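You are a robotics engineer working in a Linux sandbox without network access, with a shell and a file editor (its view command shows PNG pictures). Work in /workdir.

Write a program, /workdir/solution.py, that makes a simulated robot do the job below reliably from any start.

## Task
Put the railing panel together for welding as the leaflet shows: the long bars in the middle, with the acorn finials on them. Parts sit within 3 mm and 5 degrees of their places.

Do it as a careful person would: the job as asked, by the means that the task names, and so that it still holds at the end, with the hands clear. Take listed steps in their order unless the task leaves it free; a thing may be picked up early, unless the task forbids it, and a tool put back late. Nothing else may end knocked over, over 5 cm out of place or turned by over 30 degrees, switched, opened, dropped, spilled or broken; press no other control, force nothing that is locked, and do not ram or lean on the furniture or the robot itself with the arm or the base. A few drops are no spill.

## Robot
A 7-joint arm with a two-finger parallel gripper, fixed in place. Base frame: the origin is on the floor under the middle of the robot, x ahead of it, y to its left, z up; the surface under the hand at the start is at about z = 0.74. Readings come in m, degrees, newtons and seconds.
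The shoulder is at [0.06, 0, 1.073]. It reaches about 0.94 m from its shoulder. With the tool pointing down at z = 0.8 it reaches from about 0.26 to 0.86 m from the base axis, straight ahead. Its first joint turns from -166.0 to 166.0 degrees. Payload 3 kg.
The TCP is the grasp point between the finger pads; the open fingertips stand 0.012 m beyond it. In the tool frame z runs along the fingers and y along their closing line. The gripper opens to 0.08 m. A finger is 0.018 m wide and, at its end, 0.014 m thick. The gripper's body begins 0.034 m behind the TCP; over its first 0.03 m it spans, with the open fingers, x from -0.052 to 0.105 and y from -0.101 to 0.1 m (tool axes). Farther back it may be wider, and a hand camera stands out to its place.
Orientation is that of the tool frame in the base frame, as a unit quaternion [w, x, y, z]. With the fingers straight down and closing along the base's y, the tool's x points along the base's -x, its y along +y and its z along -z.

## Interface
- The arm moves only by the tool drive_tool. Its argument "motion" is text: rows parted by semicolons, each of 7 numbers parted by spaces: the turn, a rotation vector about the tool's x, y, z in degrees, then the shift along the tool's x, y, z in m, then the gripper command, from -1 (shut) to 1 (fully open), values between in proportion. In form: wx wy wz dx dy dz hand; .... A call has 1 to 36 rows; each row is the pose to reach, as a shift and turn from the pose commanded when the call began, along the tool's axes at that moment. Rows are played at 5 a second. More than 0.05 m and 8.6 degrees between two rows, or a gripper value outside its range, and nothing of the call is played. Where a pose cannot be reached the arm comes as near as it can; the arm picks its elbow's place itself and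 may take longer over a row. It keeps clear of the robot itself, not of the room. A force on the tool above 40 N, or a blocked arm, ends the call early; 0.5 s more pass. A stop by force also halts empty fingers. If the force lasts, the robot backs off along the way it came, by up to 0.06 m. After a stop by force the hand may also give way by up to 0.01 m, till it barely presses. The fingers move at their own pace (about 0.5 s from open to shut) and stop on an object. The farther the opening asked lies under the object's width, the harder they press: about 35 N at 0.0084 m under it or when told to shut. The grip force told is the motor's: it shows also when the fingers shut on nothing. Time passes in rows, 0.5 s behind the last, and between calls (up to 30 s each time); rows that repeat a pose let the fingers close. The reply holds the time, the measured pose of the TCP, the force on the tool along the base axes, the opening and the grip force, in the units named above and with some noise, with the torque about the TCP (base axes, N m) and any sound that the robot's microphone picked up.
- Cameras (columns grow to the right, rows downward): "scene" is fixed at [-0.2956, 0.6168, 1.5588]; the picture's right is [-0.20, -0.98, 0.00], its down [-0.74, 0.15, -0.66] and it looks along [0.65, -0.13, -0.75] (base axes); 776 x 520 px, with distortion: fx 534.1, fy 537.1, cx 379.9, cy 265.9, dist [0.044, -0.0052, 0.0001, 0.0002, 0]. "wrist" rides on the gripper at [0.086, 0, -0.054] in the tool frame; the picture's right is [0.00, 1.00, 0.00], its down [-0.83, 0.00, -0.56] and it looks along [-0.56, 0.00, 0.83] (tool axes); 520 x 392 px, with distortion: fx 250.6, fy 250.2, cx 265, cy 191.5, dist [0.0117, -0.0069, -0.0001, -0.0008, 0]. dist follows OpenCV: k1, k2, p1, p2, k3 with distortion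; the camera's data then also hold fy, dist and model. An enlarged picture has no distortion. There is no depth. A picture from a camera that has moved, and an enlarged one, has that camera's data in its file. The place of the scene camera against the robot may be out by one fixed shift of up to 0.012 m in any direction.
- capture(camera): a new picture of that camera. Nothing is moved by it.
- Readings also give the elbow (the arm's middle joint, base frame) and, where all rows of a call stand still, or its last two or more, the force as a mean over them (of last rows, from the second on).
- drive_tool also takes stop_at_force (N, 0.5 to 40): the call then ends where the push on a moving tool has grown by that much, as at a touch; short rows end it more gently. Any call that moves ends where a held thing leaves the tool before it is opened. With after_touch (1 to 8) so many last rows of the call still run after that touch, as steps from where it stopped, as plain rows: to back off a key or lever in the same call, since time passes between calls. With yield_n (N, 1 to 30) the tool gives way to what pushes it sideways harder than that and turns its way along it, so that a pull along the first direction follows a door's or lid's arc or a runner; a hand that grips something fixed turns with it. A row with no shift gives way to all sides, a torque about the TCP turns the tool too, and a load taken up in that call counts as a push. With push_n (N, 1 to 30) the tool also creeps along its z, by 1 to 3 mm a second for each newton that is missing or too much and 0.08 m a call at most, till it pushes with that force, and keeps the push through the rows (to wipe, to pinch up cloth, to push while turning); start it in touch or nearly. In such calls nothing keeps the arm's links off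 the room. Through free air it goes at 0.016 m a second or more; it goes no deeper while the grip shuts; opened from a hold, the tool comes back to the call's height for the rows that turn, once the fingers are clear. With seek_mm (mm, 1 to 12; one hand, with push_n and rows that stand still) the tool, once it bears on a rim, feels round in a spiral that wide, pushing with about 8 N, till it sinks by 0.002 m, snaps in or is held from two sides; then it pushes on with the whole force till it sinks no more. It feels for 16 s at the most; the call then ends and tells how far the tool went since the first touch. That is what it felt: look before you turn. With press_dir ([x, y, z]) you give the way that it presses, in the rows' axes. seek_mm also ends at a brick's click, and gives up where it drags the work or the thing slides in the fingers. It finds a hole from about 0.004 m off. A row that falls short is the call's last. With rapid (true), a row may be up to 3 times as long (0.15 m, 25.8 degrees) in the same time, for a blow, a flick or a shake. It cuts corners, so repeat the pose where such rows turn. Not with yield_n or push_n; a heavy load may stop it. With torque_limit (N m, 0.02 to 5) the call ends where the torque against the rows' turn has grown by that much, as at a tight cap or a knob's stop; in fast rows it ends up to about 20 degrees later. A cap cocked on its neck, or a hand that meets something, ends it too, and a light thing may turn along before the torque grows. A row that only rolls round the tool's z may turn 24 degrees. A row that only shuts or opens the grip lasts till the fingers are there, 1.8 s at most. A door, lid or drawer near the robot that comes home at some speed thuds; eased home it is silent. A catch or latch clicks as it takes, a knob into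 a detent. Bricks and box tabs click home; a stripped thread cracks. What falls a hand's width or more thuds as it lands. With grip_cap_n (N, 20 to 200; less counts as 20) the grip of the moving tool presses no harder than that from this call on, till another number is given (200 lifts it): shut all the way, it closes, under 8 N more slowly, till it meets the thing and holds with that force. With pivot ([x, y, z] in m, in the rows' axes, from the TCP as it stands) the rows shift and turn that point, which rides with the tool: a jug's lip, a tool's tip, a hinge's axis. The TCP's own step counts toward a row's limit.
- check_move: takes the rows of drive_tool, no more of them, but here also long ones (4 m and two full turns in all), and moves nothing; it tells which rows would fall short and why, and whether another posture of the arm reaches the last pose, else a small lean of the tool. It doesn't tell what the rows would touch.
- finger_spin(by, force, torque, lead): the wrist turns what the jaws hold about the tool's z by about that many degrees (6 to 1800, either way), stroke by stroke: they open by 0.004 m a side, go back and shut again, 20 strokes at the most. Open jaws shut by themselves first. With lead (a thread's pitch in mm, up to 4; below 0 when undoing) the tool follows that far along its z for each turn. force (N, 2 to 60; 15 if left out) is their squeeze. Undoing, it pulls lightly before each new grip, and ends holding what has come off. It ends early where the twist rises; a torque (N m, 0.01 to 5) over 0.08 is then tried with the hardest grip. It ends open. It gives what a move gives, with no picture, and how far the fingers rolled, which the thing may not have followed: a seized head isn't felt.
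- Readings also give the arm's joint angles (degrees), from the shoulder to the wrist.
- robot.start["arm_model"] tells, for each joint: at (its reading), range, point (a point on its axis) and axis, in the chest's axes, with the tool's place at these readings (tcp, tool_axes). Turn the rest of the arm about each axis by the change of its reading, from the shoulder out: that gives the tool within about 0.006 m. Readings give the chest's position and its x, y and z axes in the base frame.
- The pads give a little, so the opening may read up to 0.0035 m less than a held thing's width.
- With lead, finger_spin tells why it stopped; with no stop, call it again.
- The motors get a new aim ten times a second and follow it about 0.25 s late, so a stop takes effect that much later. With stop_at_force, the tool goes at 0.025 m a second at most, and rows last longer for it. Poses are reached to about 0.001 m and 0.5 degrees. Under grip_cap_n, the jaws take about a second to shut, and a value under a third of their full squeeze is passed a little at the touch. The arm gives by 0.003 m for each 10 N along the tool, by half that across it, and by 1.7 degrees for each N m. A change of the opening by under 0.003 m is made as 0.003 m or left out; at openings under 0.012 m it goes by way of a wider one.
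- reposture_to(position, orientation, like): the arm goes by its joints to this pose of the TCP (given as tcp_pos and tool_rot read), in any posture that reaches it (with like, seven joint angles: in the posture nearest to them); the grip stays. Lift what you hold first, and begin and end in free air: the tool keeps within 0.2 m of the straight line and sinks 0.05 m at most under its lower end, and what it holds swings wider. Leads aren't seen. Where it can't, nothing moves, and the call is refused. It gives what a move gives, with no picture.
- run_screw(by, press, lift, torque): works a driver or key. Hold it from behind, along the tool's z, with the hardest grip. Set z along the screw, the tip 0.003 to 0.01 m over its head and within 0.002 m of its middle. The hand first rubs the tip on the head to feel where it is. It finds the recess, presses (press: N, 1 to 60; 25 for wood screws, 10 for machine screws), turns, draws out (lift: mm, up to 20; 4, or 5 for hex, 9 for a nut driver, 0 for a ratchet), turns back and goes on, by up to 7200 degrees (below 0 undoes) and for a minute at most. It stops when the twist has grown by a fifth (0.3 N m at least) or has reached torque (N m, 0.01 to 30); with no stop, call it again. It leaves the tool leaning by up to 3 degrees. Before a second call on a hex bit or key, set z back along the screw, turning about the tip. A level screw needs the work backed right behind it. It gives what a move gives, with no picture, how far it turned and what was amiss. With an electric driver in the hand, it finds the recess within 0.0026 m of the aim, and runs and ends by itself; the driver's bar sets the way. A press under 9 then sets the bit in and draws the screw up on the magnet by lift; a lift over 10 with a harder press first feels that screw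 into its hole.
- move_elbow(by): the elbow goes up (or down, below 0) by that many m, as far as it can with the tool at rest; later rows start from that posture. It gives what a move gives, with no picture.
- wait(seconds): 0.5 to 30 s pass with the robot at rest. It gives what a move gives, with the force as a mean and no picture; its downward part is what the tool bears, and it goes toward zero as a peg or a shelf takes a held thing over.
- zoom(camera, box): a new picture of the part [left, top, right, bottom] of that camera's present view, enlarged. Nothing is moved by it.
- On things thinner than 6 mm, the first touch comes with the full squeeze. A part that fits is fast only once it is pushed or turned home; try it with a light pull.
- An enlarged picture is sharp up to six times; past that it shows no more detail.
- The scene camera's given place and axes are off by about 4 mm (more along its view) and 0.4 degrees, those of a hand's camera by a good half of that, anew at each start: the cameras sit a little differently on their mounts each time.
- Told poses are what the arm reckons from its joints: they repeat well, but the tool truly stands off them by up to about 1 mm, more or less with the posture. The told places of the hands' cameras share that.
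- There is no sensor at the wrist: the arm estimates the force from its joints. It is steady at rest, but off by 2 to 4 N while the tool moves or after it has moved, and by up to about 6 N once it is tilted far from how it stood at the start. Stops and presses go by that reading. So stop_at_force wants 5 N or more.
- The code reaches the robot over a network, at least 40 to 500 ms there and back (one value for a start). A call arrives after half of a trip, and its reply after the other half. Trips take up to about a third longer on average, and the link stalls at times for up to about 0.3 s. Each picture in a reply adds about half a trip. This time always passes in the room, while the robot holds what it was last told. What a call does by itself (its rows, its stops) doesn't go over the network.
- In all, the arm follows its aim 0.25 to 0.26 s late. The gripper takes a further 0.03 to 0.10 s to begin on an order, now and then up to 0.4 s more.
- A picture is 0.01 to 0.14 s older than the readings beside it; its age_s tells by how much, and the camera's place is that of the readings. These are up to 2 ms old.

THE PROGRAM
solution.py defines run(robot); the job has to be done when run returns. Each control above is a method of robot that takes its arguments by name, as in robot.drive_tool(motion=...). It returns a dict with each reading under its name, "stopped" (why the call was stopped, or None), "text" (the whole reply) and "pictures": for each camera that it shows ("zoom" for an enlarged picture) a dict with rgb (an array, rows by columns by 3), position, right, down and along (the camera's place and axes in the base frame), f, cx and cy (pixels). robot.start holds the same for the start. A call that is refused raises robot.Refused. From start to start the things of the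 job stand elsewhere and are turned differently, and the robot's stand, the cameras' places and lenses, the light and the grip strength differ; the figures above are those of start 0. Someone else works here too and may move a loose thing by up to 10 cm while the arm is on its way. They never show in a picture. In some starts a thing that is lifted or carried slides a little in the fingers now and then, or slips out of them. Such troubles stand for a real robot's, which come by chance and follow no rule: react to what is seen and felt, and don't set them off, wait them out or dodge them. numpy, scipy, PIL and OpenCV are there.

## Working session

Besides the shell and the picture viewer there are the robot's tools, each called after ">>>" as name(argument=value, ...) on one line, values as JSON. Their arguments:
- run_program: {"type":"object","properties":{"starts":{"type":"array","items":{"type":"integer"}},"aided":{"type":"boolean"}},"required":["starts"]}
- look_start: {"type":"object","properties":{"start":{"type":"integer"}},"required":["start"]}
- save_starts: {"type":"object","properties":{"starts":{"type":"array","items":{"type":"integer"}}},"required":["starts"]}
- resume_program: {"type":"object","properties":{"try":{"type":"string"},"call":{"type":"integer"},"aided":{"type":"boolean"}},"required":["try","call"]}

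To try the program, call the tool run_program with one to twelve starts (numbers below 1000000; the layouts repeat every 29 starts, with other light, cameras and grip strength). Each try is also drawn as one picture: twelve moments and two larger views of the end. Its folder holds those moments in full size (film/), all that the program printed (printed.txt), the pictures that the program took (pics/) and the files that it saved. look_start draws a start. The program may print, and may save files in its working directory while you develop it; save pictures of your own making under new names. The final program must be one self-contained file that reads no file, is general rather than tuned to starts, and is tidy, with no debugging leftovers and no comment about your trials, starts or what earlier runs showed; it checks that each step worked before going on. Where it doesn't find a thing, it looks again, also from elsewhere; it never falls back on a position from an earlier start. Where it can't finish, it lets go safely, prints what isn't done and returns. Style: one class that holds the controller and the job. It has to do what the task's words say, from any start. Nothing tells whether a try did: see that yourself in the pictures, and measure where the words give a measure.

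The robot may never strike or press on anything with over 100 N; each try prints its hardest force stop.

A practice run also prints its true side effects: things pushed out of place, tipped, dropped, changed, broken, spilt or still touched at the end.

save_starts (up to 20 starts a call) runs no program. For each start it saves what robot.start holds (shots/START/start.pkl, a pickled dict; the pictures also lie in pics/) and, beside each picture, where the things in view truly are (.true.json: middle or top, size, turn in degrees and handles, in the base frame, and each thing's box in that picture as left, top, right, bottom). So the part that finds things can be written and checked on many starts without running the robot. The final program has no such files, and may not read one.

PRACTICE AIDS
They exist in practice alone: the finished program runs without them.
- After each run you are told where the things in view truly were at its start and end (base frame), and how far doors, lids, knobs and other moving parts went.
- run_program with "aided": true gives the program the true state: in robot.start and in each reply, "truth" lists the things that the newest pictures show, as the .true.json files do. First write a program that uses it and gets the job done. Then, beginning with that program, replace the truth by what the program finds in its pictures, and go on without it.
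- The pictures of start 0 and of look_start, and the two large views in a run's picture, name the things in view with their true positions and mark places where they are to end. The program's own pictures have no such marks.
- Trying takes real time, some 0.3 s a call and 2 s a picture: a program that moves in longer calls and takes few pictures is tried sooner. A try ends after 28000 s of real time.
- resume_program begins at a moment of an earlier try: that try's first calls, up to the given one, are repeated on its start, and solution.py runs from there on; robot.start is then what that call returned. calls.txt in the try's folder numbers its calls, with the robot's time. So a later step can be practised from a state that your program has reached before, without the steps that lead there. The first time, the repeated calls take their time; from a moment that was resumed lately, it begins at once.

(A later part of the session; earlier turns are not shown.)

```bash
cd /workdir && cat src/vision.py
```

```text
def project(view, points):
    """Pixels and depths of points."""
    local = (points - view.eye) @ view.axes
    depth = np.maximum(local[..., 2], 1e-3)
    return view.centre + view.f * local[..., :2] / depth[..., None], depth


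def pixel_motion(view, points, motion):
    """How far the pixels of points move when the points make a small motion."""
    return (project(view, points + 1e-4 * motion)[0] - project(view, points)[0]) / 1e-4


def in_frame(view, pixels, border=2):
    height, width = view.rgb.shape[:2]
    return (pixels >= border).all(axis=-1) & (pixels[..., 0] < width - 1 - border) & (pixels[..., 1] < height - 1 - border)


def hidden(points, eye, body, margin):
    """Which points are hidden from the eye by a body."""
    rays = unit(eye - points)
    nearest = ((body.p - points) * rays).sum(axis=1)
    close = np.linalg.norm(points + rays * nearest[:, None] - body.p, axis=1) < body.shape.reach + margin + 0.001
    result = np.zeros(len(points), bool)
    if close.any():
        steps = nearest[close, None] + np.arange(-body.shape.reach, body.shape.reach, 0.002)
        ahead = (steps > 0.0005) & (steps < np.linalg.norm(eye - points[close], axis=1)[:, None])
        gaps = distance(body, points[close, None] + steps[..., None] * rays[close, None], hollow=True)
        result[close] = ((gaps < margin) & ahead).any(axis=1)
    return result


def outline(body, view, others=()):
    """Points on the visible edges of a body, and the picture's unit normals across them."""
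    edges = body.shape.edges
    sight = (view.eye - body.p) @ body.axes - edges[:, :3]
    one, other = (edges[:, 6:9] * sight).sum(axis=1) > 0, (edges[:, 9:12] * sight).sum(axis=1) > 0
    keep = (one != other) | ((edges[:, 12] > 0) & one)
    keep &= in_frame(view, project(view, body.p + edges[:, :3] @ body.axes.T)[0], -40)
    edges, sight = edges[keep], sight[keep]
    tangents = np.where(edges[:, 12:] > 0, edges[:, 3:6], unit(np.cross(edges[:, 6:9] + edges[:, 9:12], sight)))
    points, tangents = body.p + edges[:, :3] @ body.axes.T, tangents @ body.axes.T
    seen = ~hidden(points, view.eye, body, -0.0003)
    for cover in others:
        seen[seen] = ~hidden(points[seen], view.eye, cover, 0.0003)
    along = unit(pixel_motion(view, points[seen], tangents[seen]))
    return points[seen], np.column_stack([along[:, 1], -along[:, 0]])


def silhouette(view, bodies):
    """Mask of the pixels that bodies cover."""
    total = np.zeros(view.rgb.shape[:2], np.uint8)
    rim = np.array([level(a) for a in range(0, 360, 15)])
    signs = np.array(list(itertools.product((-1, 1), repeat=3)))

    def hull_mask(body, pieces):
        mask = np.zeros_like(total)
        for piece in pieces:
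            pixels, depth = project(view, body.p + piece @ body.axes.T)
            if depth.max() > 0.01:
                hull = cv2.convexHull(np.clip(pixels * 16, -1e6, 1e6).astype(np.int32))
                cv2.fillConvexPoly(mask, hull, 1, shift=4)
        return mask

    for body in bodies:
        for solid in body.shape.solids:
            if not solid.round:
                total |= hull_mask(body, [solid.centre + signs * solid.half])
                continue
            rings = [r * rim + z * UP for r, z in zip(solid.radii, solid.heights)]
            mask = hull_mask(body, [np.vstack(pair) for pair in zip(rings, rings[1:])])
            if solid.bore > 0.02:
                ends = [hull_mask(body, [solid.bore * rim + z * UP]) for z in solid.heights[[0, -1]]]
                mask &= 1 - (ends[0] & ends[1])
            total |= mask
    return total > 0


def sample(image, pixels):
    """Bilinear look-up at a two-dimensional array of pixels."""
    return cv2.remap(image, pixels.astype(np.float32), None, cv2.INTER_LINEAR, borderMode=cv2.BORDER_CONSTANT)


def smoothed(view, sigma):
    """The picture on a scale on which edges in light and shade weigh alike."""
    return cv2.GaussianBlur(np.sqrt(view.rgb.astype(np.float32) + 8), (0, 0), sigma)


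def edge_field(view, sigma):
    """Per pixel, the doubled direction of its edge, of length near 1 on any clear edge."""
    if sigma not in view.fields:
        image = smoothed(view, sigma)
        gx, gy = (cv2.Sobel(image, cv2.CV_32F, *d, scale=sigma / 8) for d in ((1, 0), (0, 1)))
        xx, yy, xy = (gx * gx).sum(axis=2), (gy * gy).sum(axis=2), (gx * gy).sum(axis=2)
        view.fields[sigma] = np.dstack([xx - yy, 2 * xy]) / (xx + yy + 0.2 ** 2)[..., None]
    return view.fields[sigma]


def slide(body, views, others, directions, radius):
    """Moves a body along two directions to where its edges match best; returns it with the match (0 to 1)."""
    sights = [(view, *outline(body, view, others)) for view in views]
    sights = [(view, points, normals) for view, points, normals in sights if len(points) >= 12]
    if not sights:
        return body, 0.0
    scales = [view.f / np.median(project(view, points)[1]) for view, points, _ in sights]
    step = max(radius / 12, 0.0005, 1 / max(scales))
    count = int(np.ceil(radius / step))
    grid = step * np.array([g for g in itertools.product(range(-count, count + 1), repeat=2) if np.hypot(*g) <= count + 0.5])
    match, seen = 0.0, 0.0
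    for (view, points, normals), scale in zip(sights, scales):
        pick = np.linspace(0, len(points) - 1, min(len(points), 150)).astype(int)
        points, (nx, ny) = points[pick], normals[pick].T
        moves = np.stack([pixel_motion(view, points, d) for d in directions])
        where = project(view, points)[0] + np.tensordot(grid, moves, 1)
        field = sample(edge_field(view, float(np.clip(2.0 ** np.round(np.log2(step * scale)), 1, 8))), where)
        usable = sample(view.usable, where)
        match = match + ((field[..., 0] * (nx * nx - ny * ny) + field[..., 1] * 2 * nx * ny) * usable).sum(axis=1)
        seen = seen + usable.sum(axis=1)
    match = match / np.maximum(seen, 60)
    best = match.argmax()
    return moved(body, body.p + grid[best] @ np.array(directions)), float(match[best])


def find_edges(view, points, normals, window):
    """For each outline point, the offset in pixels to the picture's nearest clear edge, its weight, and if it is in view.

    An edge is put where the light itself changes fastest, since blur moves it on any other scale."""
    if "light" not in view.fields:
        view.fields["even"] = smoothed(view, 0.9)
        view.fields["light"] = cv2.GaussianBlur((view.rgb.astype(np.float32) / 255) ** 2.2, (0, 0), 0.9)
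    steps = np.arange(-np.ceil(window) - 2.5, np.ceil(window) + 2.6, 0.5)
    line = project(view, points)[0][:, None] + steps[:, None] * normals[:, None]
    along = np.column_stack([-normals[:, 1], normals[:, 0]])[:, None]
    profiles = [np.mean([sample(view.fields[name], line + k * along) for k in (-1.5, 0, 1.5)], axis=0) for name in ("even", "light")]
    strength, change = (np.linalg.norm(colours[:, 2:] - colours[:, :-2], axis=2) for colours in profiles)
    left, middle, right, strength, steps = change[:, :-2], change[:, 1:-1], change[:, 2:], strength[:, 1:-1], steps[2:-2]
    clear = strength ** 2 / (strength ** 2 + 0.2 ** 2)
    merit = ((middle >= left) & (middle > right)) * clear * strength ** 0.25 * np.exp(-(steps / window) ** 2)
    row, best = np.arange(len(points)), merit.argmax(axis=1)
    a, b, c = left[row, best], middle[row, best], right[row, best]
    offsets = steps[best] + 0.25 * np.clip((c - a) / np.maximum(2 * b - a - c, 1e-9), -1, 1)
    usable = (sample(view.usable, line[:, [0, -1]]) > 0.99).all(axis=1)
    return offsets, clear[row, best] * (merit[row, best] > 0) * usable, usable


def edge_rows(body, view, others, window, motions):
    """Matches a body's outline to a picture: how each match answers to the motions, its offset and its weight.

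    Offsets are in units of an edge's usual error. A motion is a shift, a turn and the point that it turns about."""
    points, normals = outline(body, view, others)
    if len(points) < 12:
        return Record(slopes=np.zeros((0, len(motions))), offsets=np.zeros(0), weights=np.zeros(0), spans=np.zeros(0), due=0)
    scale = view.f / np.median(project(view, points)[1])
    tolerance = max(0.7, 0.0002 * scale)
    span = max(window * scale, 1.8 * tolerance)
    offsets, weights, usable = find_edges(view, points, normals, span)
    slopes = [(pixel_motion(view, points, v + np.cross(w, points - about)) * normals).sum(axis=1) for v, w, about in motions]
    return Record(slopes=np.column_stack(slopes) / tolerance, offsets=offsets / tolerance, weights=weights,
                  spans=np.full(len(points), span / tolerance), due=max(usable.sum(), 0.3 * len(points)))


def robust_step(rows, amounts):
    """The step that best meets the matches, where each amount is expected within 1 of zero; and the share that it meets."""
    slopes, offsets, weights, spans = (np.concatenate([getattr(r, name) for r in rows]) for name in ("slopes", "offsets", "weights", "spans"))
    step = np.zeros(len(amounts))
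    for narrowing in np.geomspace(1, 1 / 3, 6):
        trust = 0.2 * weights / (1 + ((offsets - slopes @ step) / np.maximum(spans * narrowing, 1)) ** 2) ** 2
        step = np.linalg.solve((slopes.T * trust) @ slopes + np.eye(len(step)), (slopes.T * trust) @ offsets - amounts)
    met = weights * (np.abs(offsets - slopes @ step) < 1.5)
    return step, float(met.sum() / max(sum(r.due for r in rows), 20))


def freedoms(shifts, turns):
    """Shift and turn vectors of (direction, spread) pairs; turns spread in degrees."""
    linear = [np.multiply(d, spread) for d, spread in shifts] + [np.zeros(3)] * len(turns)
    angular = [np.zeros(3)] * len(shifts) + [np.multiply(d, np.radians(spread)) for d, spread in turns]
    return np.array(linear), np.array(angular)


def fit(body, views, others, shifts, turns=(), window=0.002):
    """Fits a body to the edges in pictures by the given shifts and turns; returns it with the share of it that fits."""
    linear, angular = freedoms(shifts, turns)
    start, amounts = body, np.zeros(len(linear))
    for narrowing in (1, 0.6, 0.35, 0.2):
        motions = [(v, w, body.p) for v, w in zip(linear, angular)]
        step, share = robust_step([edge_rows(body, view, others, window * narrowing, motions) for view in views], amounts)
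        amounts += step
        body = moved(start, start.p + amounts @ linear, turn(amounts @ angular) @ start.axes)
    return body, share


def mount_view(view, mount):
    """Sets a view's camera from its told place and the error of its mounting: a shift and a turn in camera axes."""
    eye, axes = view.told
    view.eye, view.axes = eye + axes @ mount[:3], axes @ turn(mount[3:])


def wrist_view(picture, mount, p, axes, opening):
    """An enlarged wrist picture with its camera, the hand in it, and the pixels that the hand leaves usable."""
    told = (np.array(picture["position"]), np.column_stack([picture[name] for name in ("right", "down", "along")]))
    view = Record(rgb=picture["rgb"], told=told, f=picture["f"], centre=np.array([picture["cx"], picture["cy"]]), fields={})
    mount_view(view, mount)
    view.hand = thing("hand", p, axes, loose_shape([box(*span) for span in [*finger_boxes(opening, opening), PALM[0]]]))
    view.frame = np.pad(np.ones(np.subtract(view.rgb.shape[:2], 4), np.float32), 2)
    spread = 2 * int(1 + view.f / 125) + 1
    view.usable = view.frame * (1 - cv2.dilate(silhouette(view, [view.hand]).astype(np.uint8), np.ones((spread, spread))))
    return view


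def calibrate(base, views):
    """Finds the camera's mounting error and the base's pose together from views in different attitudes."""
    linear, angular = freedoms([(level(0), 0.01), (level(90), 0.01), (UP, 0.0005)], [(UP, 3)])
    spread = np.array([0.002, 0.002, 0.003, 0.005, 0.005, 0.005])
    start, amounts = base, np.zeros(10 + 3 * len(views))
    for window in (0.005, 0.004, 0.003, 0.002, 0.001, 0.0006, 0.0004):
        rows = []
        for k, view in enumerate(views):
            mount_view(view, amounts[4:10] * spread)
            sway = np.kron(np.eye(len(views))[:, k:k + 1], 0.0004 * np.eye(3))
            view.eye = view.eye + amounts[10:] @ sway
            motions = [(v, w, base.p) for v, w in zip(linear, angular)]
            motions += [(-view.axes @ m[:3], -view.axes @ m[3:], view.eye) for m in np.diag(spread)]
            motions += [(-v, np.zeros(3), base.p) for v in sway]
            rows.append(edge_rows(base, view, (), window, motions))
        step, share = robust_step(rows, amounts)
        amounts += step
        base = moved(start, start.p + amounts[:4] @ linear, turn(amounts[:4] @ angular) @ start.axes)
    return amounts[4:10] * spread, base, share


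def part_of(body, low, high):
    """A body with only those of its edges that lie between two heights on its axis."""
    edges = body.shape.edges
    return thing(body.kind, body.p, body.axes, Record(**{**vars(body.shape), "edges": edges[(edges[:, 2] > low) & (edges[:, 2] < high)]}))
```

```bash
cd /workdir && cat src/detect.py logs.py mont.py vt.py
```

```text
CELL, CELLS = 0.003, 800
CORNER = SHOULDER[:2] - CELL * CELLS / 2
FLAT = [level(0), level(90)]
LEAFLET_LEAN = np.radians(27)


def blueness(view):
    if "blue" not in view.fields:
        rgb = cv2.GaussianBlur(view.rgb.astype(np.float32), (0, 0), 0.8) + 4
        view.fields["blue"] = np.log(rgb[..., 2] / rgb[..., 0])
    return view.fields["blue"]


def covered(view, table):
    """From 0 where the picture is as blue as the bare table around to 1 where it shows something else."""
    if "covered" not in view.fields:
        blue = blueness(view) - table.white
        coarse = blue[::4, ::4]
        weight = np.clip((coarse - 0.2) / 0.15, 0, 1) ** 2
        usual = (cv2.GaussianBlur(coarse * weight, (0, 0), 8) + 0.025) / (cv2.GaussianBlur(weight, (0, 0), 8) + 0.05)
        view.fields["covered"] = np.clip((0.78 - blue / cv2.resize(usual, blue.shape[::-1])) / 0.22, 0, 1)
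    return view.fields["covered"]


def warm(view, table):
    """1 where the picture shows wood or brass."""
    return (blueness(view) < table.white - 0.3).astype(np.float32)


def from_above(view, image, z):
    """A picture as it falls on the level plane at a height, on the plan's grid."""
    lens = np.array([[view.f, 0, view.centre[0]], [0, view.f, view.centre[1]], [0, 0, 1]])
    plane = view.axes.T @ np.column_stack([CELL * level(0), CELL * level(90), np.append(CORNER, z) - view.eye])
    flat = cv2.warpPerspective(image.astype(np.float32), lens @ plane, (CELLS, CELLS), flags=cv2.WARP_INVERSE_MAP | cv2.INTER_LINEAR)
    steps = np.arange(CELLS, dtype=np.float32)
    return flat * (plane[2, 0] * steps + plane[2, 1] * steps[:, None] + plane[2, 2] > 0.05)


def cell_place(index, z):
    """The place of a cell of the plan, given by its flat index."""
    return np.append(CORNER + CELL * np.array(divmod(index, CELLS))[::-1], z)


def find_table(views, z):
    """The light's colour on the white fingers, and for each cell of the plan how far inside the table's edge it lies."""
    fingers = [blueness(view)[(view.usable == 0) & (view.rgb.min(axis=2) > 100) & (view.rgb.max(axis=2) < 250)] for view in views]
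    table = Record(z=z, white=float(np.median(np.concatenate(fingers))))
    votes = sum(from_above(view, (0.5 - covered(view, table)) * view.usable, z) for view in views)
    labels = ndimage.label(cv2.morphologyEx((votes > 0.2).astype(np.uint8), cv2.MORPH_OPEN, np.ones((13, 13))))[0]
    sizes = np.bincount(labels.ravel())
    sizes[0] = 0
    hull = cv2.convexHull(cv2.findNonZero((sizes[labels] > 0.25 * sizes.max()).astype(np.uint8)))
    table.inset = CELL * cv2.distanceTransform(cv2.fillConvexPoly(np.zeros((CELLS, CELLS), np.uint8), hull, 1), cv2.DIST_L2, 5)
    return table


def find_leaflet(views, table):
    """Finds the leaning leaflet by its lower edge, and strikes the ground that it stands on from the table."""
    front = thing("front", UP * table.z, shape=loose_shape([box([-0.21, -0.03, 0], [0.21, 0.03, 0.1])]))
    field = plan(views, table, (), [covered(view, table) for view in views], table.z + 0.002)
    bare = cv2.morphologyEx((field < 0).astype(np.uint8), cv2.MORPH_OPEN, np.ones((5, 5)))
    field[CELL * cv2.distanceTransform(1 - bare, cv2.DIST_L2, 5) > 0.065] = 0
    front, match = match_footprint(field, front)
    if match < 0.45:
        return []
    axes = front.axes if front.axes[:, 1] @ (front.p - SHOULDER) > 0 else front.axes @ turn(UP * np.pi)
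    leaflet = thing("leaflet", front.p - 0.03 * axes[:, 1], axes @ turn([-LEAFLET_LEAN, 0, 0]))
    leaflet = slide(leaflet, views, (), FLAT, 0.03)[0]
    for window in (0.012, 0.004):
        leaflet = fit(leaflet, views, (), [(d, 0.02) for d in FLAT], [(UP, 5)], window)[0]
    rows, columns = CELL * np.indices((CELLS, CELLS))
    offsets = np.dstack([columns, rows]) + CORNER - leaflet.p[:2]
    along, behind = offsets @ leaflet.axes[:2, 0], offsets @ unit(leaflet.axes[:2, 2])
    table.inset = np.minimum(table.inset, np.maximum(np.maximum(np.abs(along) - 0.21, -behind), 0)).astype(np.float32)
    for view in views:
        view.fields.pop("table")
    return [leaflet]


def table_inset(table, points):
    """How far inside the table's edge points lie."""
    cells = np.clip(np.round((points[..., :2] - CORNER) / CELL).astype(int), 0, CELLS - 1)
    return table.inset[cells[..., 1], cells[..., 0]]


def telling(view, table, known):
    """The pixels that would show the bare table if there were nothing on it but the known things."""
    if "table" not in view.fields:
        rows, columns = np.indices(view.usable.shape)
        rays = np.dstack([columns - view.centre[0], rows - view.centre[1], np.full(rows.shape, view.f)]) @ view.axes.T
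        ground = view.eye + rays * ((table.z - view.eye[2]) / np.minimum(rays[..., 2:], -1e-3))
        view.fields["table"] = view.usable * (table_inset(table, ground) > 0.008)
    spread = 2 * int(1 + 0.002 * view.f / (view.eye[2] - table.z)) + 1
    return view.fields["table"] * (1 - cv2.dilate(silhouette(view, known).astype(np.uint8), np.ones((spread, spread))))


def plan(views, table, known, images, z):
    """What the pictures' images agree on at a height: up to 0.5 where they are all set, -0.5 where clear, 0 where unseen."""
    total, count = 0.0, 0.0
    for view, image in zip(views, images):
        weight = telling(view, table, known) * (3 - 2 * image)
        total, count = total + from_above(view, (image - 0.5) * weight, z), count + from_above(view, weight, z)
    return total / np.maximum(count, 1) * (table.inset > 0)


def match_footprint(field, body):
    """Where a body's footprint, turned any way about the vertical, best matches a plan; and how well (up to 1)."""
    count = int((body.shape.reach + 0.025) / CELL)
    rows, columns = CELL * np.mgrid[-count:count + 1, -count:count + 1]
    gap = np.min([distance(body, np.dstack([body.p[0] + columns, body.p[1] + rows, np.full(rows.shape, body.p[2] + z)]))
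                  for z in (0.003, 0.02)], axis=0)
    inside, around = gap < 0, (gap > 0.006) & (gap < 0.02)
    kernel = (inside / inside.sum() - around / around.sum()).astype(np.float32)
    left, top, width, height = cv2.boundingRect((field != 0).astype(np.uint8))
    best = (0.0, 0, 0)
    for heading in np.arange(0, 180, 3.0) if width else ():
        turned = cv2.warpAffine(kernel, cv2.getRotationMatrix2D((count, count), -heading, 1), kernel.shape)
        _, score, _, (column, row) = cv2.minMaxLoc(cv2.filter2D(field[top:top + height, left:left + width], -1, turned, borderType=cv2.BORDER_CONSTANT))
        best = max(best, (score, (top + row) * CELLS + left + column, heading))
    return moved(body, cell_place(best[1], body.p[2]), turn(UP * np.radians(best[2])) @ body.axes), best[0]


def best_views(views, p, count=3):
    """The views that show a place most nearly from above."""
    showing = [view for view in views if sample(view.usable, project(view, p)[0][None, None])[0, 0] > 0.5]
    return sorted(showing, key=lambda view: unit(p - view.eye)[2])[:count]


def settle(body, views, others, window):
    """Fits a body that rests on a level face."""
    turns = [] if body.shape.solids[0].round and abs(body.axes[2, 2]) > 0.99 else [(UP, 10)]
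    return fit(body, views, others, [(d, 0.01) for d in FLAT] + [(UP, 0.0007)], turns, window)


def lying(kind, z):
    """A round part as it lies on its side on a face at a height."""
    solid = SHAPES[kind].solids[0]
    heights = [(np.max(solid.radii * np.cos(t) - solid.heights * np.sin(t)), t) for t in np.radians(np.arange(-6, 6.1, 0.5))]
    height, tilt = min(heights)
    return thing(kind, UP * (z + height), turn([0, np.pi / 2 - tilt, 0]))


def standing(kind, z):
    return thing(kind, UP * (z + SHAPES[kind].half[2]))


def find_block(body, views, table, known, tone):
    """Finds a long thing of a tone that rests on the table as `body` does; a list of it, or an empty one."""
    images = [warm(view, table) if tone == "wood" else covered(view, table) * (1 - warm(view, table)) for view in views]
    body, match = match_footprint(plan(views, table, known, images, table.z + 0.01), body)
    if match < 0.5:
        return []
    near = best_views(views, body.p)
    body, share = settle(slide(body, near, known, FLAT, 0.012)[0], near, known, 0.006)
    return [body] if share > 0.4 and match + share > 1.15 else []


def filled(body, views, table, others):
    """The shares of a body's picture that are not bare table, and that are warm in colour."""
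    masks = [silhouette(view, [body]) * view.usable * ~silhouette(view, others) for view in views]
    area = max(sum(mask.sum() for mask in masks), 1)
    return [float(sum((mask * image(view, table)).sum() for view, mask in zip(views, masks)) / area) for image in (covered, warm)]


def bars_in(rack, views, table, known):
    """The bars that stand in a rack."""
    found = []
    for x in RACK_HOLES:
        foot = rack.p + x * rack.axes[:, 0]
        near = best_views(views, foot + 0.15 * UP)
        guesses = [thing(kind, foot + (0.004 + SHAPES[kind].half[2]) * UP) for kind in ("long bar", "short bar")]
        bar, match = max((slide(guess, near, known + found, FLAT, 0.006) for guess in guesses), key=lambda pair: pair[1])
        if match > 0.4 and filled(bar, near, table, known)[0] > 0.6:
            found.append(bar)
    return found


def neighbours(p, bodies, radius):
    return [body for body in bodies if np.linalg.norm(body.p - p) < radius + body.shape.reach]


def identify(seed, views, table, known, kinds):
    """The small part, standing or lying, that best explains the pictures near a place; and its merit."""
    others = neighbours(seed, known, 0.15)
    brass = filled(thing("sleeve", seed), views, table, others)[1] > 0.2
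    kinds = [kind for kind in kinds if (SHAPES[kind].tone == "brass") == brass]
    ground = np.append(seed[:2], 0)

    def tried(body, heading, radius):
        body = moved(body, body.p + ground, turn(UP * np.radians(heading)) @ body.axes)
        return slide(body, views[:2], others, FLAT, radius)

    guesses = [tried(standing(kind, table.z), 0, 0.014) for kind in kinds]
    if max((match for _, match in guesses), default=1) < 0.7:
        for kind in kinds:
            headings = np.arange(0, 360 if "finial" in kind else 180, 15)
            guesses += sorted((tried(lying(kind, table.z), h, 0.014) for h in headings), key=lambda pair: -pair[1])[:2]
    best = (None, 0.0)
    for body, _ in sorted(guesses, key=lambda pair: -pair[1])[:4]:
        body, share = settle(body, views, others, 0.003)
        merit = (share + slide(body, views, others, FLAT, 0.0005)[1]) / 2 * min(filled(body, views, table, others)[0] / 0.75, 1)
        if merit > best[1]:
            best = (body, merit)
    return best


def strange_places(views, table, known):
    """Places where something stands on the table that no known thing explains, the clearest first."""
    field = plan(views, table, known, [covered(view, table) for view in views], table.z + 0.015)
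    field = cv2.GaussianBlur(np.maximum(field, 0) * 2, (0, 0), 0.007 / CELL)
    peaks = np.flatnonzero((field > 0.2) & (field == cv2.dilate(field, np.ones((9, 9)))))
    return [cell_place(index, table.z + 0.015) for index in peaks[np.argsort(-field.ravel()[peaks])]]
import pickle,glob,cv2,numpy as np,os
def load(run):
    if not os.path.isdir(run): run=glob.glob('runs/%03d_*'%int(run))[0]
    L=pickle.load(open(run+'/log.pkl','rb'))
    files=sorted(glob.glob(run+'/pics/*.png'));k=0
    for i,l in enumerate(L):
        l['i']=i;l['run']=run
        for c in sorted(l['pics']):
            if k<len(files): l['pics'][c]['file']=files[k]
            k+=1
    return L
def pic(l,c=None):
    p=dict(l['pics'][c or sorted(l['pics'])[-1]]);p['rgb']=cv2.imread(p['file'])[:,:,::-1].copy();return p
def bgr(l,label=True):
    im=pic(l)['rgb'][:,:,::-1].copy()
    if label: cv2.putText(im,'%d %s'%(l['i'],l['tag']),(4,14),0,0.5,(0,255,255),1)
    return im
import sys, cv2, numpy as np
def mont(files,out,cols=2,w=None):
    ims=[cv2.imread(f) if isinstance(f,str) else f for f in files]
    if w: ims=[cv2.resize(i,(w,int(i.shape[0]*w/i.shape[1])),interpolation=cv2.INTER_AREA if w<i.shape[1] else cv2.INTER_CUBIC) for i in ims]
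    H=max(i.shape[0] for i in ims);W=max(i.shape[1] for i in ims)
    rows=(len(ims)+cols-1)//cols
    o=np.zeros((rows*H,cols*W,3),np.uint8)
    for k,i in enumerate(ims): o[k//cols*H:k//cols*H+i.shape[0],k%cols*W:k%cols*W+i.shape[1]]=i
    cv2.imwrite(out,o)
if __name__=='__main__':
    mont(sys.argv[4:],sys.argv[1],int(sys.argv[2]),int(sys.argv[3]) or None)
import sys
for f in ('geo','shapes','body','vision','detect','plan'): exec(open(f'/workdir/src/{f}.py').read())
from logs import *; from mont import mont
from lib0 import rot_of
NAMES={'railing base':'base','short round bar':'short bar','long round bar':'long bar','spacer sleeve':'sleeve','ball finial':'ball finial','acorn finial':'acorn finial','drilled rail':'rail','tube ring':'ring'}
def from_truth(t):
    k=NAMES[t['name']];p=np.array(t['centre']);R=turn(UP*np.radians(t['yaw']))
    if k=='ring': R=R@turn([np.pi/2,0,0])
    if k=='base': p[2]=0.74
    if k in('sleeve','ball finial','acorn finial','rail') and p[2]<0.77: p[2]=0.74+SHAPES[k].half[2]
    return thing(k,p,R)
def mkview(l,cal=np.zeros(6)):
    return wrist_view(pic(l),cal,np.array(l['tcp']),rot_of({'tool_rot':l['rot']}),l['width'])
def draw(v,bodies,others=(),k=2,im=None,col=(0,255,0)):
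    if im is None:
        im=v.rgb[:,:,::-1].copy();im[v.usable<.5]=im[v.usable<.5]*[1,1,.6];im=cv2.resize(im,None,fx=k,fy=k,interpolation=cv2.INTER_CUBIC)
    for b in bodies:
        P,N=outline(b,v,[o for o in others if o is not b])
        for u in project(v,P)[0]:
            if abs(u).max()<3000: cv2.circle(im,tuple(((u+.5)*k*16-8).astype(int)),14,col,-1,cv2.LINE_AA,4)
    return im
X_,Y_=np.eye(3)[:2]
import pickle,time
np.set_printoptions(precision=2,suppress=True,linewidth=180)
CAL=pickle.load(open('/workdir/cal.pkl','rb'))
def survey_views(st,tags=('survey',),cal=True):
    L=load(f'runs/007_start{st}')
    T={}
    for l in L:
        for t in l['reply'].get('truth',[]): T[(t['name'],tuple(np.round(t['centre'],2)))]=t
    return [mkview(l,CAL[st][0] if cal else np.zeros(6)) for l in L if l['pics'] and l['tag'] in tags],[from_truth(t) for t in T.values()]
def onplane(v,u,z):
    d=v.axes@[*((np.array(u)-v.centre)/v.f),1];return v.eye+d*(z-v.eye[2])/d[2]
```

>>> run_program(starts=[0,1,3])

```text
start 0: the program ran to its end; ended at 981 s after 439 calls; force stops 0; side effects: none; picture: runs/008_start0/film.png
truly, at the start (base frame, m): railing base middle [0.476, 0.409, 0.758], turned 144.0 degrees; short round bar middle [0.198, 0.629, 0.82], turned -45.0 degrees; spacer sleeve middle [0.432, 0.716, 0.752], turned -168.0 degrees; ball finial middle [0.484, 0.634, 0.763], turned 21.0 degrees; long round bar middle [0.304, 0.735, 0.834], turned -45.0 degrees; spacer sleeve middle [0.277, 0.551, 0.752], turned 169.0 degrees; acorn finial middle [0.276, 0.792, 0.764], turned 149.0 degrees; long round bar middle [0.233, 0.665, 0.834], turned -45.0 degrees; spacer sleeve middle [0.073, 0.576, 0.752], turned 3.0 degrees; acorn finial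 middle [0.517, 0.681, 0.764], turned -102.0 degrees; short round bar middle [0.269, 0.7, 0.82], turned -45.0 degrees; spacer sleeve middle [0.216, 0.534, 0.752], turned -44.0 degrees; ball finial middle [0.342, 0.63, 0.763], turned -150.0 degrees; drilled rail middle [0.748, 0.39, 0.747], turned 143.0 degrees; drilled rail middle [0.7, 0.191, 0.747], turned 45.0 degrees; tube ring middle [0.647, 0.234, 0.764], turned -82.0 degrees
truly, at the end (base frame, m): railing base middle [0.476, 0.409, 0.758], turned 144.0 degrees; ball finial middle [0.484, 0.634, 0.763], turned 21.0 degrees; acorn finial middle [0.276, 0.792, 0.764], turned 149.0 degrees; acorn finial middle [0.517, 0.681, 0.764], turned -102.0 degrees; ball finial middle [0.34, 0.629, 0.763], turned -148.0 degrees; drilled rail middle [0.433, 0.352, 0.751], turned 145.0 degrees; tube ring middle [0.647, 0.235, 0.764], turned -82.0 degrees
Setback: something new lies next to the long bar.
Setback: the sleeve slipped out of the fingers.
Setback: the arm was stopped on its way.
Setback: the sleeve slipped out of the fingers.
Setback: the base is not where it was.
Setback: the hand cannot get at the rail.
Setback: the arm was stopped on its way.
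Setback: the base is not where it was.
Setback: the hand cannot get at the rail.

start 1: the program ran to its end; ended at 1108 s after 505 calls; force stops 0; side effects: none; picture: runs/008_start1/film.png
truly, at the start (base frame, m): railing base middle [0.456, 0.342, 0.758], turned -180.0 degrees; short round bar middle [0.198, 0.559, 0.82], turned -45.0 degrees; spacer sleeve middle [0.285, 0.503, 0.752], turned -130.0 degrees; ball finial middle [0.433, 0.678, 0.763], turned -44.0 degrees; long round bar middle [0.304, 0.665, 0.834], turned -45.0 degrees; spacer sleeve middle [0.426, 0.59, 0.752], turned 13.0 degrees; acorn finial middle [0.627, 0.459, 0.764], turned -5.0 degrees; long round bar middle [0.233, 0.594, 0.834], turned -45.0 degrees; spacer sleeve middle [0.264, 0.429, 0.752], turned 12.0 degrees; acorn finial middle [0.484, 0.616, 0.764], turned 27.0 degrees; short round bar middle [0.269, 0.629, 0.82], turned -45.0 degrees; spacer sleeve middle [0.183, 0.441, 0.752], turned -163.0 degrees; ball finial middle [0.317, 0.814, 0.763], turned 160.0 degrees; drilled rail middle [0.642, 0.184, 0.747], turned -124.0 degrees; drilled rail middle [0.835, 0.221, 0.747], turned -152.0 degrees; tube ring middle [0.579, 0.026, 0.764], turned -52.0 degrees
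truly, at the end (base frame, m): railing base middle [0.456, 0.342, 0.758], turned -180.0 degrees; short round bar middle [0.357, 0.341, 0.824], turned 180.0 degrees; spacer sleeve middle [0.489, 0.342, 0.788], turned -132.0 degrees; ball finial middle [0.433, 0.678, 0.763], turned -44.0 degrees; long round bar middle [0.489, 0.342, 0.839], turned -48.0 degrees; spacer sleeve middle [0.555, 0.342, 0.788], turned -2.0 degrees; acorn finial middle [0.627, 0.459, 0.764], turned -5.0 degrees; long round bar middle [0.423, 0.342, 0.838], turned -47.0 degrees; spacer sleeve middle [0.423, 0.342, 0.788], turned -4.0 degrees; acorn finial middle [0.484, 0.616, 0.764], turned 27.0 degrees; short round bar middle [0.555, 0.342, 0.824], turned 180.0 degrees; spacer sleeve middle [0.357, 0.341, 0.788], turned -118.0 degrees; ball finial middle [0.317, 0.814, 0.763], turned 160.0 degrees; drilled rail middle [0.456, 0.342, 0.808], turned 0.0 degrees; drilled rail middle [0.456, 0.342, 0.872], turned 0.0 degrees; tube ring middle [0.522, 0.34, 0.84], turned 180.0 degrees
Setback: the hand met something on its way to the rail.
misfit ring
Setback: something new lies next to the ring.
Setback: the arm was stopped on its way.
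Setback: something new lies next to the ring.
misfit ring
Setback: the base is not where it was.
Setback: no rail is to be seen.
Setback: the arm was stopped on its way.
Setback: no rail is to be seen.
Setback: no rail is to be seen.

start 3: the program ran to its end; ended at 880 s after 398 calls; force stops 0; side effects: none; picture: runs/008_start3/film.png
truly, at the start (base frame, m): railing base middle [0.504, 0.33, 0.758], turned -45.0 degrees; short round bar middle [0.233, 0.594, 0.82], turned -45.0 degrees; spacer sleeve middle [0.396, 0.558, 0.752], turned 42.0 degrees; ball finial middle [0.512, 0.577, 0.763], turned 24.0 degrees; long round bar middle [0.339, 0.7, 0.834], turned -45.0 degrees; spacer sleeve middle [0.178, 0.483, 0.752], turned 57.0 degrees; acorn finial middle [0.441, 0.518, 0.764], turned -139.0 degrees; long round bar middle [0.269, 0.629, 0.834], turned -45.0 degrees; spacer sleeve middle [0.567, 0.495, 0.752], turned 31.0 degrees; acorn finial middle [0.322, 0.521, 0.764], turned -26.0 degrees; short round bar middle [0.304, 0.665, 0.82], turned -45.0 degrees; spacer sleeve middle [0.456, 0.229, 0.752], turned 144.0 degrees; ball finial middle [0.371, 0.74, 0.763], turned -179.0 degrees; drilled rail middle [0.694, 0.334, 0.747], turned -29.0 degrees; drilled rail middle [0.72, 0.133, 0.747], turned 46.0 degrees; tube ring middle [0.479, 0.174, 0.764], turned 114.0 degrees
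truly, at the end (base frame, m): railing base middle [0.504, 0.33, 0.758], turned -45.0 degrees; ball finial middle [0.512, 0.577, 0.763], turned 24.0 degrees; spacer sleeve middle [0.403, 0.406, 0.788], turned 56.0 degrees; acorn finial middle [0.441, 0.518, 0.764], turned -139.0 degrees; acorn finial middle [0.322, 0.521, 0.764], turned -26.0 degrees; ball finial middle [0.371, 0.74, 0.763], turned -179.0 degrees
Setback: something new lies next to the long bar.
Setback: the sleeve slipped out of the fingers.
Setback: the arm was stopped on its way.
Setback: the sleeve slipped out of the fingers.
Setback: no sleeve is to be seen.
Setback: no sleeve is to be seen.
Setback: the arm was stopped on its way.
Setback: the hand cannot get at the sleeve.
```

```bash
cd /workdir; cat runs/008_start0/out.txt
```

```text
[24 52s] mount [ 2.   1.6  3.3 -4.  -0.3  3.3] base [475.8 409.2 740.6] z[0.0, 0.0, 1.0] h144
[24 52s]   base [ 0.3 -0.1  0.4] 0.9
[29 78s] study [522.  684.  755.6] ['acorn finial [516.7 680.6 765.4] z[0.0, 0.0, 1.0] h0'] 0.16
[33 84s] study [276.  792.  755.6] ['acorn finial [275.1 792.1 765.2] z[0.0, 0.0, 1.0] h0'] 0.25
[37 95s] study [648.  234.  755.6] ['ring [646.7 234.5 764.9] z[0.99, 0.14, 0.0] h8'] 0.17
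[41 104s] study [573.  879.  755.6] [] 0.17
[45 113s] study [1035.   276.   755.6] [] 0.17
[49 122s] study [213.  990.  755.6] [] 0.17
[53 126s] study [105.  900.  755.6] ['unknown [117.  918.  755.6] z[0.0, 0.0, 1.0] h0'] 0.14
[53 126s] survey cpu 24 missing {'short bar': 1} ['leaflet', 'tray', 'rack', 'unknown'] base [476.1 409.1 741. ] z[0.0, 0.0, 1.0] h144
      short 197 629; long  233 664; long  305 735; rail 700 191; rail 748 390; sleev 432 715; ring 489 188; ball  484 634; ring 631 25; sleev 72 576; ball  341 630; sleev 216 534; sleev 276 551; acorn 517 681; acorn 275 792; ring 647 235
[53 126s] ===== long bar -0.033
[53 126s] pick long bar [232.6 664.5 835.7] z[0.0, 0.0, 1.0] h0 att [ 0.  0. -0.] grip [ 0.  0. 76.] rel [158.9   0.   -0. ] 0.012 0
Setback: something new lies next to the long bar.
[72 174s]   base [-0.2  0.1 -0.4] 0.83
[76 192s] study [276.  795.  755.6] ['acorn finial [274.9 792.  765.2] z[0.0, 0.0, 1.0] h0'] 0.25
[80 200s] study [519.  681.  755.6] ['acorn finial [516.8 680.6 765.7] z[0.0, 0.0, 1.0] h0'] 0.15
[84 211s] study [630.   27.  755.6] ['ring [630.8  25.8 764.9] z[1.0, 0.07, 0.0] h4'] 0.2
[84 211s] survey cpu 48 missing {} ['leaflet', 'tray', 'rack'] base [475.9 409.3 740.5] z[0.0, 0.0, 1.0] h144
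      short 197 630; long  233 664; short 268 701; long  303 736; rail 700 191; rail 748 390; ring 489 188; sleev 431 715; ball  484 635; ring 648 234; sleev 72 576; sleev 276 551; ball  341 630; sleev 215 534; acorn 275 792; acorn 517 681; ring 631 26
[84 211s] ===== long bar -0.033
[84 211s] pick long bar [233.  664.  835.2] z[0.0, 0.0, 1.0] h0 att [ 0.  0. -0.] grip [ 0.  0. 76.] rel [158.9   0.   -0. ] 0.012 0
[88 233s]   feel True [-1.1 -0.1 -0.6] [1.0, -0.1, 2.8]
[90 235s]   gripped 0.0157 0.71
[94 243s]   load [ 2.4 -0.4  0.5] [-0.1  2.3 -0. ] 0.64
[94 243s]   base [ 0.3 -0.1 -0.2] 0.7
[96 247s]   feel False [-1.3  0.3 29.4] [-0.8, 0.2, 3.2]
[100 249s]   load [-6.6 -0.5  1.9] [ 0.2 -0.9 -0. ] 0.85
[100 249s]   base [-0.2  0.1  0.8] 0.76
[102 254s]   feel True [ 0.9 -1.2  2.4] [2.6, 0.3, 6.1]
[106 259s]   misfit long bar 0.36 0.88
[106 259s] ===== long bar 0.033
[106 259s] pick long bar [303.4 735.9 835.2] z[0.0, 0.0, 1.0] h0 att [ 0.  0. -0.] grip [ 0.  0. 76.] rel [174.   0.  -0.] 0.012 0
[111 282s]   feel True [ 0.9  0.2 -0.7] [1.3, 0.7, 1.8]
[113 284s]   gripped 0.0157 0.71
[117 291s]   load [-1.8 -0.8  0.5] [ 0.1  0.3 -0. ] 0.9
[117 291s]   base [-0.3 -0.1 -0.5] 0.76
[119 296s]   feel True [-0.2 -0.8  2.1] [0.6, 1.0, 3.6]
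[123 301s]   misfit long bar 0.19 0.87
[123 301s] ===== short bar -0.099
[123 301s] pick short bar [196.6 629.9 821.2] z[0.0, 0.0, 1.0] h0 att [ 0.  0. -0.] grip [ 0.  0. 62.] rel [188.9   0.   -0. ] 0.012 0
[129 324s]   feel True [ 0.6  0.1 -1.1] [2.1, 0.3, 2.0]
[131 326s]   gripped 0.0156 0.66
[136 335s]   load [-2.8 -0.8  1.8] [0.1 1.  0. ] 0.85
[136 335s]   base [ 0.3  0.2 -0.1] 0.75
[138 340s]   feel True [ 0.6 -0.7  1.1] [1.3, 1.7, 3.4]
[142 344s]   misfit short bar 0.29 0.87
[142 344s] ===== short bar 0.099
[142 344s] pick short bar [267.9 701.  821.2] z[0.0, 0.0, 1.0] h0 att [ 0.  0. -0.] grip [ 0.  0. 62.] rel [188.8   0.   -0. ] 0.012 0
[147 366s]   feel True [ 1.  -0.1 -0.5] [1.1, 1.2, 2.2]
[149 368s]   gripped 0.0156 0.68
[153 375s]   load [-3.6 -0.6  1. ] [ 0.3  1.1 -0. ] 0.78
[153 375s]   base [-0.5 -0.3  0.2] 0.78
[155 380s]   feel True [ 0.3 -0.6  1.8] [2.2, -1.6, 4.5]
[159 384s]   misfit short bar 0.28 0.86
[159 384s] ===== sleeve -0.099
[159 384s] pick sleeve [215.3 533.9 753.1] z[0.0, 0.0, 1.0] h0 att [ 0.  0. -0.] grip [0. 0. 4.] rel [188.9   0.   -0. ] 0.012 0.085
[165 397s]   feel True [ 0.3 -0.1 -0.4] [1.1, 1.0, 2.1]
[167 400s]   gripped 0.0239 0.78
[172 409s]   load [ 0.3 -0.7 -0.8] [-0.1 -1.   0. ] 0.47
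[172 409s]   base [ 0.6 -0.1 -0.3] 0.73
[172 409s]   lean [0.5 0.4 0. ] 0.83
[174 414s]   feel True [-0.4 -2.   0.2] [2.2, 1.5, 0.9]
[178 419s]   misfit sleeve 0.15 0.68
[178 419s] ===== sleeve -0.033
[178 419s] pick sleeve [ 71.6 575.8 753.3] z[0.0, 0.0, 1.0] h0 att [ 0.  0. -0.] grip [0. 0. 4.] rel [158.9   0.   -0. ] 0.012 0.113
[184 432s]   feel True [ 0.2 -0.1 -0.3] [0.7, 1.9, 2.7]
[186 434s]   gripped 0.0246 0.77
[190 442s]   load [ 0.8 -0.6 -0.6] [-0.3 -0.5 -0. ] 0.79
[190 442s]   base [-0.4  0.7  0. ] 0.68
[190 442s]   lean [ 0.3 -0.6  0. ] 0.83
[192 447s]   feel True [ 0.5 -1.2  0.3] [1.3, 1.8, 1.1]
[196 452s]   misfit sleeve 0.15 0.65
[196 452s] ===== sleeve 0.033
[196 452s] pick sleeve [276.  551.  753.2] z[0.0, 0.0, 1.0] h0 att [ 0.  0. -0.] grip [0. 0. 4.] rel [173.9   0.   -0. ] 0.012 0.113
[202 466s]   feel True [ 0.6 -0.6 -0.5] [1.9, 0.8, 2.3]
[204 468s]   gripped 0.0242 0.81
Setback: the sleeve slipped out of the fingers.
[220 498s]   STOP None [150.4, -7.3, -29.2, 126.6, -28.2, 66.0, -68.5] [2.2, 1.8, -0.7]
Setback: the arm was stopped on its way.
[237 532s]   base [ 0.  -0.4  0.1] 0.7
[241 549s] study [273.  798.  755.6] ['acorn finial [274.8 792.1 765.1] z[0.0, 0.0, 1.0] h0'] 0.21
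[245 557s] study [519.  681.  755.6] ['acorn finial [516.9 680.8 765.1] z[0.0, 0.0, 1.0] h0'] 0.18
[245 557s] survey cpu 108 missing {'sleeve': -1, 'ball finial': -1, 'ring': 2} ['leaflet', 'tray', 'rack'] base [475.8 409.2 740.4] z[0.0, 0.0, 1.0] h144
      rail 700 191; rail 748 390; sleev 431 715; ring 489 188; ball  632 14; sleev 313 553; sleev(toppled) 647 241; ball  341 630; ball  484 634; acorn 275 792; acorn 517 681
[245 557s] ===== sleeve 0.033
[245 557s] pick sleeve [313.1 553.5 753.2] z[0.0, 0.0, 1.0] h0 att [15.  0. -0.] grip [0. 0. 4.] rel [174.   0.  -0.] 0.012 0.113
[250 566s]   feel True [-0.6 -1.3 -1.1] [2.1, 1.4, 2.2]
[252 569s]   gripped 0.0243 0.79
[256 577s]   load [ 2.2 -0.4 -1.4] [ 0.1 -0.6  0. ] 0.76
[256 577s]   base [-0.3 -0.1 -0. ] 0.62
[256 577s]   lean [0.4 0.1 0. ] 0.8
[258 582s]   feel True [-1.  -1.8 -1.4] [1.5, 0.5, 0.3]
[262 586s]   misfit sleeve 0.18 0.61
[262 586s] ===== sleeve 0.099
[262 586s] pick sleeve [431.2 715.4 753.1] z[0.0, 0.0, 1.0] h0 att [15. 15. -0.] grip [-0.8  0.   6.9] rel [264.2  15.   -0. ] 0.012 0.083
[268 602s]   feel True [-0.2 -2.1 -1.4] [1.3, 1.3, 1.3]
[270 604s]   gripped 0.0244 0.81
Setback: the sleeve slipped out of the fingers.
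[285 632s]   base [ 0.7 -0.2  0.1] 0.79
[289 650s] study [519.  681.  755.6] ['acorn finial [516.6 680.5 765.2] z[0.0, 0.0, 1.0] h0'] 0.17
[293 656s] study [276.  795.  755.6] ['acorn finial [275.  792.3 764.9] z[0.0, 0.0, 1.0] h0'] 0.25
[293 656s] survey cpu 123 missing {'sleeve': -1, 'ring': 1} ['leaflet', 'tray', 'rack'] base [476.1 409.  740.5] z[0.0, 0.0, 1.0] h144
      rail 699 191; rail 748 390; sleev 364 659; ring 489 188; ball  339 629; sleev(toppled) 648 229; ring 631 25; ball  484 634; acorn 517 681; acorn 275 792
[293 656s] ===== sleeve 0.099
[293 656s] pick sleeve [364.1 659.5 753.1] z[0.0, 0.0, 1.0] h0 att [30.  0. -0.] grip [0. 0. 4.] rel [189.   0.  -0.] 0.012 0.085
[298 667s]   feel True [0.  0.2 0.4] [1.5, 1.4, 2.7]
[300 670s]   gripped 0.0242 0.78
[304 678s]   load [ 1.1 -0.6  0.1] [-0.4 -0.9  0. ] 0.57
[304 678s]   base [-0.6 -0.1 -0.6] 0.77
[304 678s]   lean [0.9 0.4 0. ] 0.79
[306 684s]   feel True [-0.1 -0.4  0.3] [1.9, 1.1, 1.2]
[310 688s]   misfit sleeve 0.34 0.75
[310 688s] ===== rail 0.0
[310 688s] pick rail [699.4 191.  748. ] z[0.0, 0.0, 1.0] h45 att [225.   0.  -0.] grip [ 0.  0. 10.] rel [-36.   0.  -0.] 0.012 0.087
[315 699s]   feel True [-0.1 -0.2 -0.3] [1.7, 0.0, 2.2]
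[317 702s]   gripped 0.0298 0.72
[319 706s]   load [-0.6  0.2 -0.1] [-0.2 -0.4  0.1] 0.77
[319 706s]   base [0. 0. 0.] 0.0
Setback: the base is not where it was.
[336 738s]   base [-0.   0.2  0.9] 0.71
[340 754s] study [276.  795.  755.6] ['acorn finial [274.9 792.2 764.8] z[0.0, 0.0, 1.0] h0'] 0.21
[344 762s] study [516.  681.  755.6] ['acorn finial [516.9 680.8 765. ] z[0.0, 0.0, 1.0] h0'] 0.16
[348 769s] study [ 210.  1005.   755.6] ['unknown [195.  984.  755.6] z[0.0, 0.0, 1.0] h0'] 0.05
[352 774s] study [156.  948.  755.6] ['unknown [150.  951.  755.6] z[0.0, 0.0, 1.0] h0'] 0.15
[352 774s] survey cpu 139 missing {'rail': 1} ['leaflet', 'tray', 'rack', 'unknown', 'unknown'] base [475.5 409.  740.8] z[0.0, 0.0, 1.0] h144
      rail 748 390; ring 631 26; ring 489 188; ball  484 634; ring 647 235; ball  339 630; acorn 275 792; acorn 517 681
[352 774s] ===== rail 0.0
Setback: the hand cannot get at the rail.
[367 812s]   STOP None [163.4, -8.4, -41.0, 126.3, -29.8, 66.9, -67.1] [2.2, 2.6, -0.1]
Setback: the arm was stopped on its way.
[384 847s]   base [0.3 0.5 0.2] 0.72
[388 864s] study [273.  795.  755.6] ['acorn finial [274.9 792.3 765. ] z[0.0, 0.0, 1.0] h0'] 0.19
[392 871s] study [519.  681.  755.6] ['acorn finial [517.  680.6 765.1] z[0.0, 0.0, 1.0] h0'] 0.18
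[396 880s] study [648.  237.  755.6] ['ring [646.5 234.6 765.3] z[0.99, 0.14, 0.0] h8'] 0.82
[400 890s] study [ 219.  1011.   755.6] ['unknown [192.  984.  755.6] z[0.0, 0.0, 1.0] h0'] 0.1
[400 890s] survey cpu 159 missing {'rail': 1} ['leaflet', 'tray', 'rack', 'unknown'] base [475.8 409.5 741. ] z[0.0, 0.0, 1.0] h144
      rail 748 390; ring 489 188; ring 631 26; ball  339 630; ball  484 634; acorn 275 792; acorn 517 681; ring 646 235
[400 890s] ===== rail 0.0
[400 890s] pick rail [748.1 390.2 748.4] z[0.0, 0.0, 1.0] h142 att [-19.5   0.   -0. ] grip [-33.   0.  10.] rel [-36.   0.  -0.] 0.012 0.087
[405 904s]   feel True [0.8 1.7 1.8] [1.4, 1.1, 1.6]
[407 908s]   gripped 0.0299 0.74
[409 912s]   load [-0.2  0.4  1.8] [-0.4 -0.3  0.4] 0.77
[409 912s]   base [ 0.5 -0.5 -0.4] 0.64
[409 912s]   lean [-0.4 -1.1  0. ] 0.0
[411 915s]   feel False [ 1.5  3.6 50.4] [0.9, 0.9, -3.1]
[414 918s]   load [-0.3 -0.1  0.2] [-0.3  0.  -0.1] 0.78
[414 918s]   base [0. 0. 0.] 0.44
Setback: the base is not where it was.
[428 942s]   base [-0.5  0.2  0.1] 0.8
[432 959s] study [519.  681.  755.6] ['acorn finial [516.8 680.4 765.6] z[0.0, 0.0, 1.0] h0'] 0.18
[436 965s] study [276.  792.  755.6] ['acorn finial [275.  791.9 765.6] z[0.0, 0.0, 1.0] h0'] 0.27
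[436 965s] survey cpu 171 missing {'sleeve': -1, 'rail': 1, 'ring': 1} ['leaflet', 'tray', 'rack'] base [475.9 409.1 740.7] z[0.0, 0.0, 1.0] h144
      rail 431 351; ring 489 188; sleev(toppled) 649 229; ring 631 26; ball  339 630; ball  483 634; acorn 517 680; acorn 275 792
[436 965s] ===== rail 0.0
Setback: the hand cannot get at the rail.
[439 981s] end real 1079 cpu 180
```

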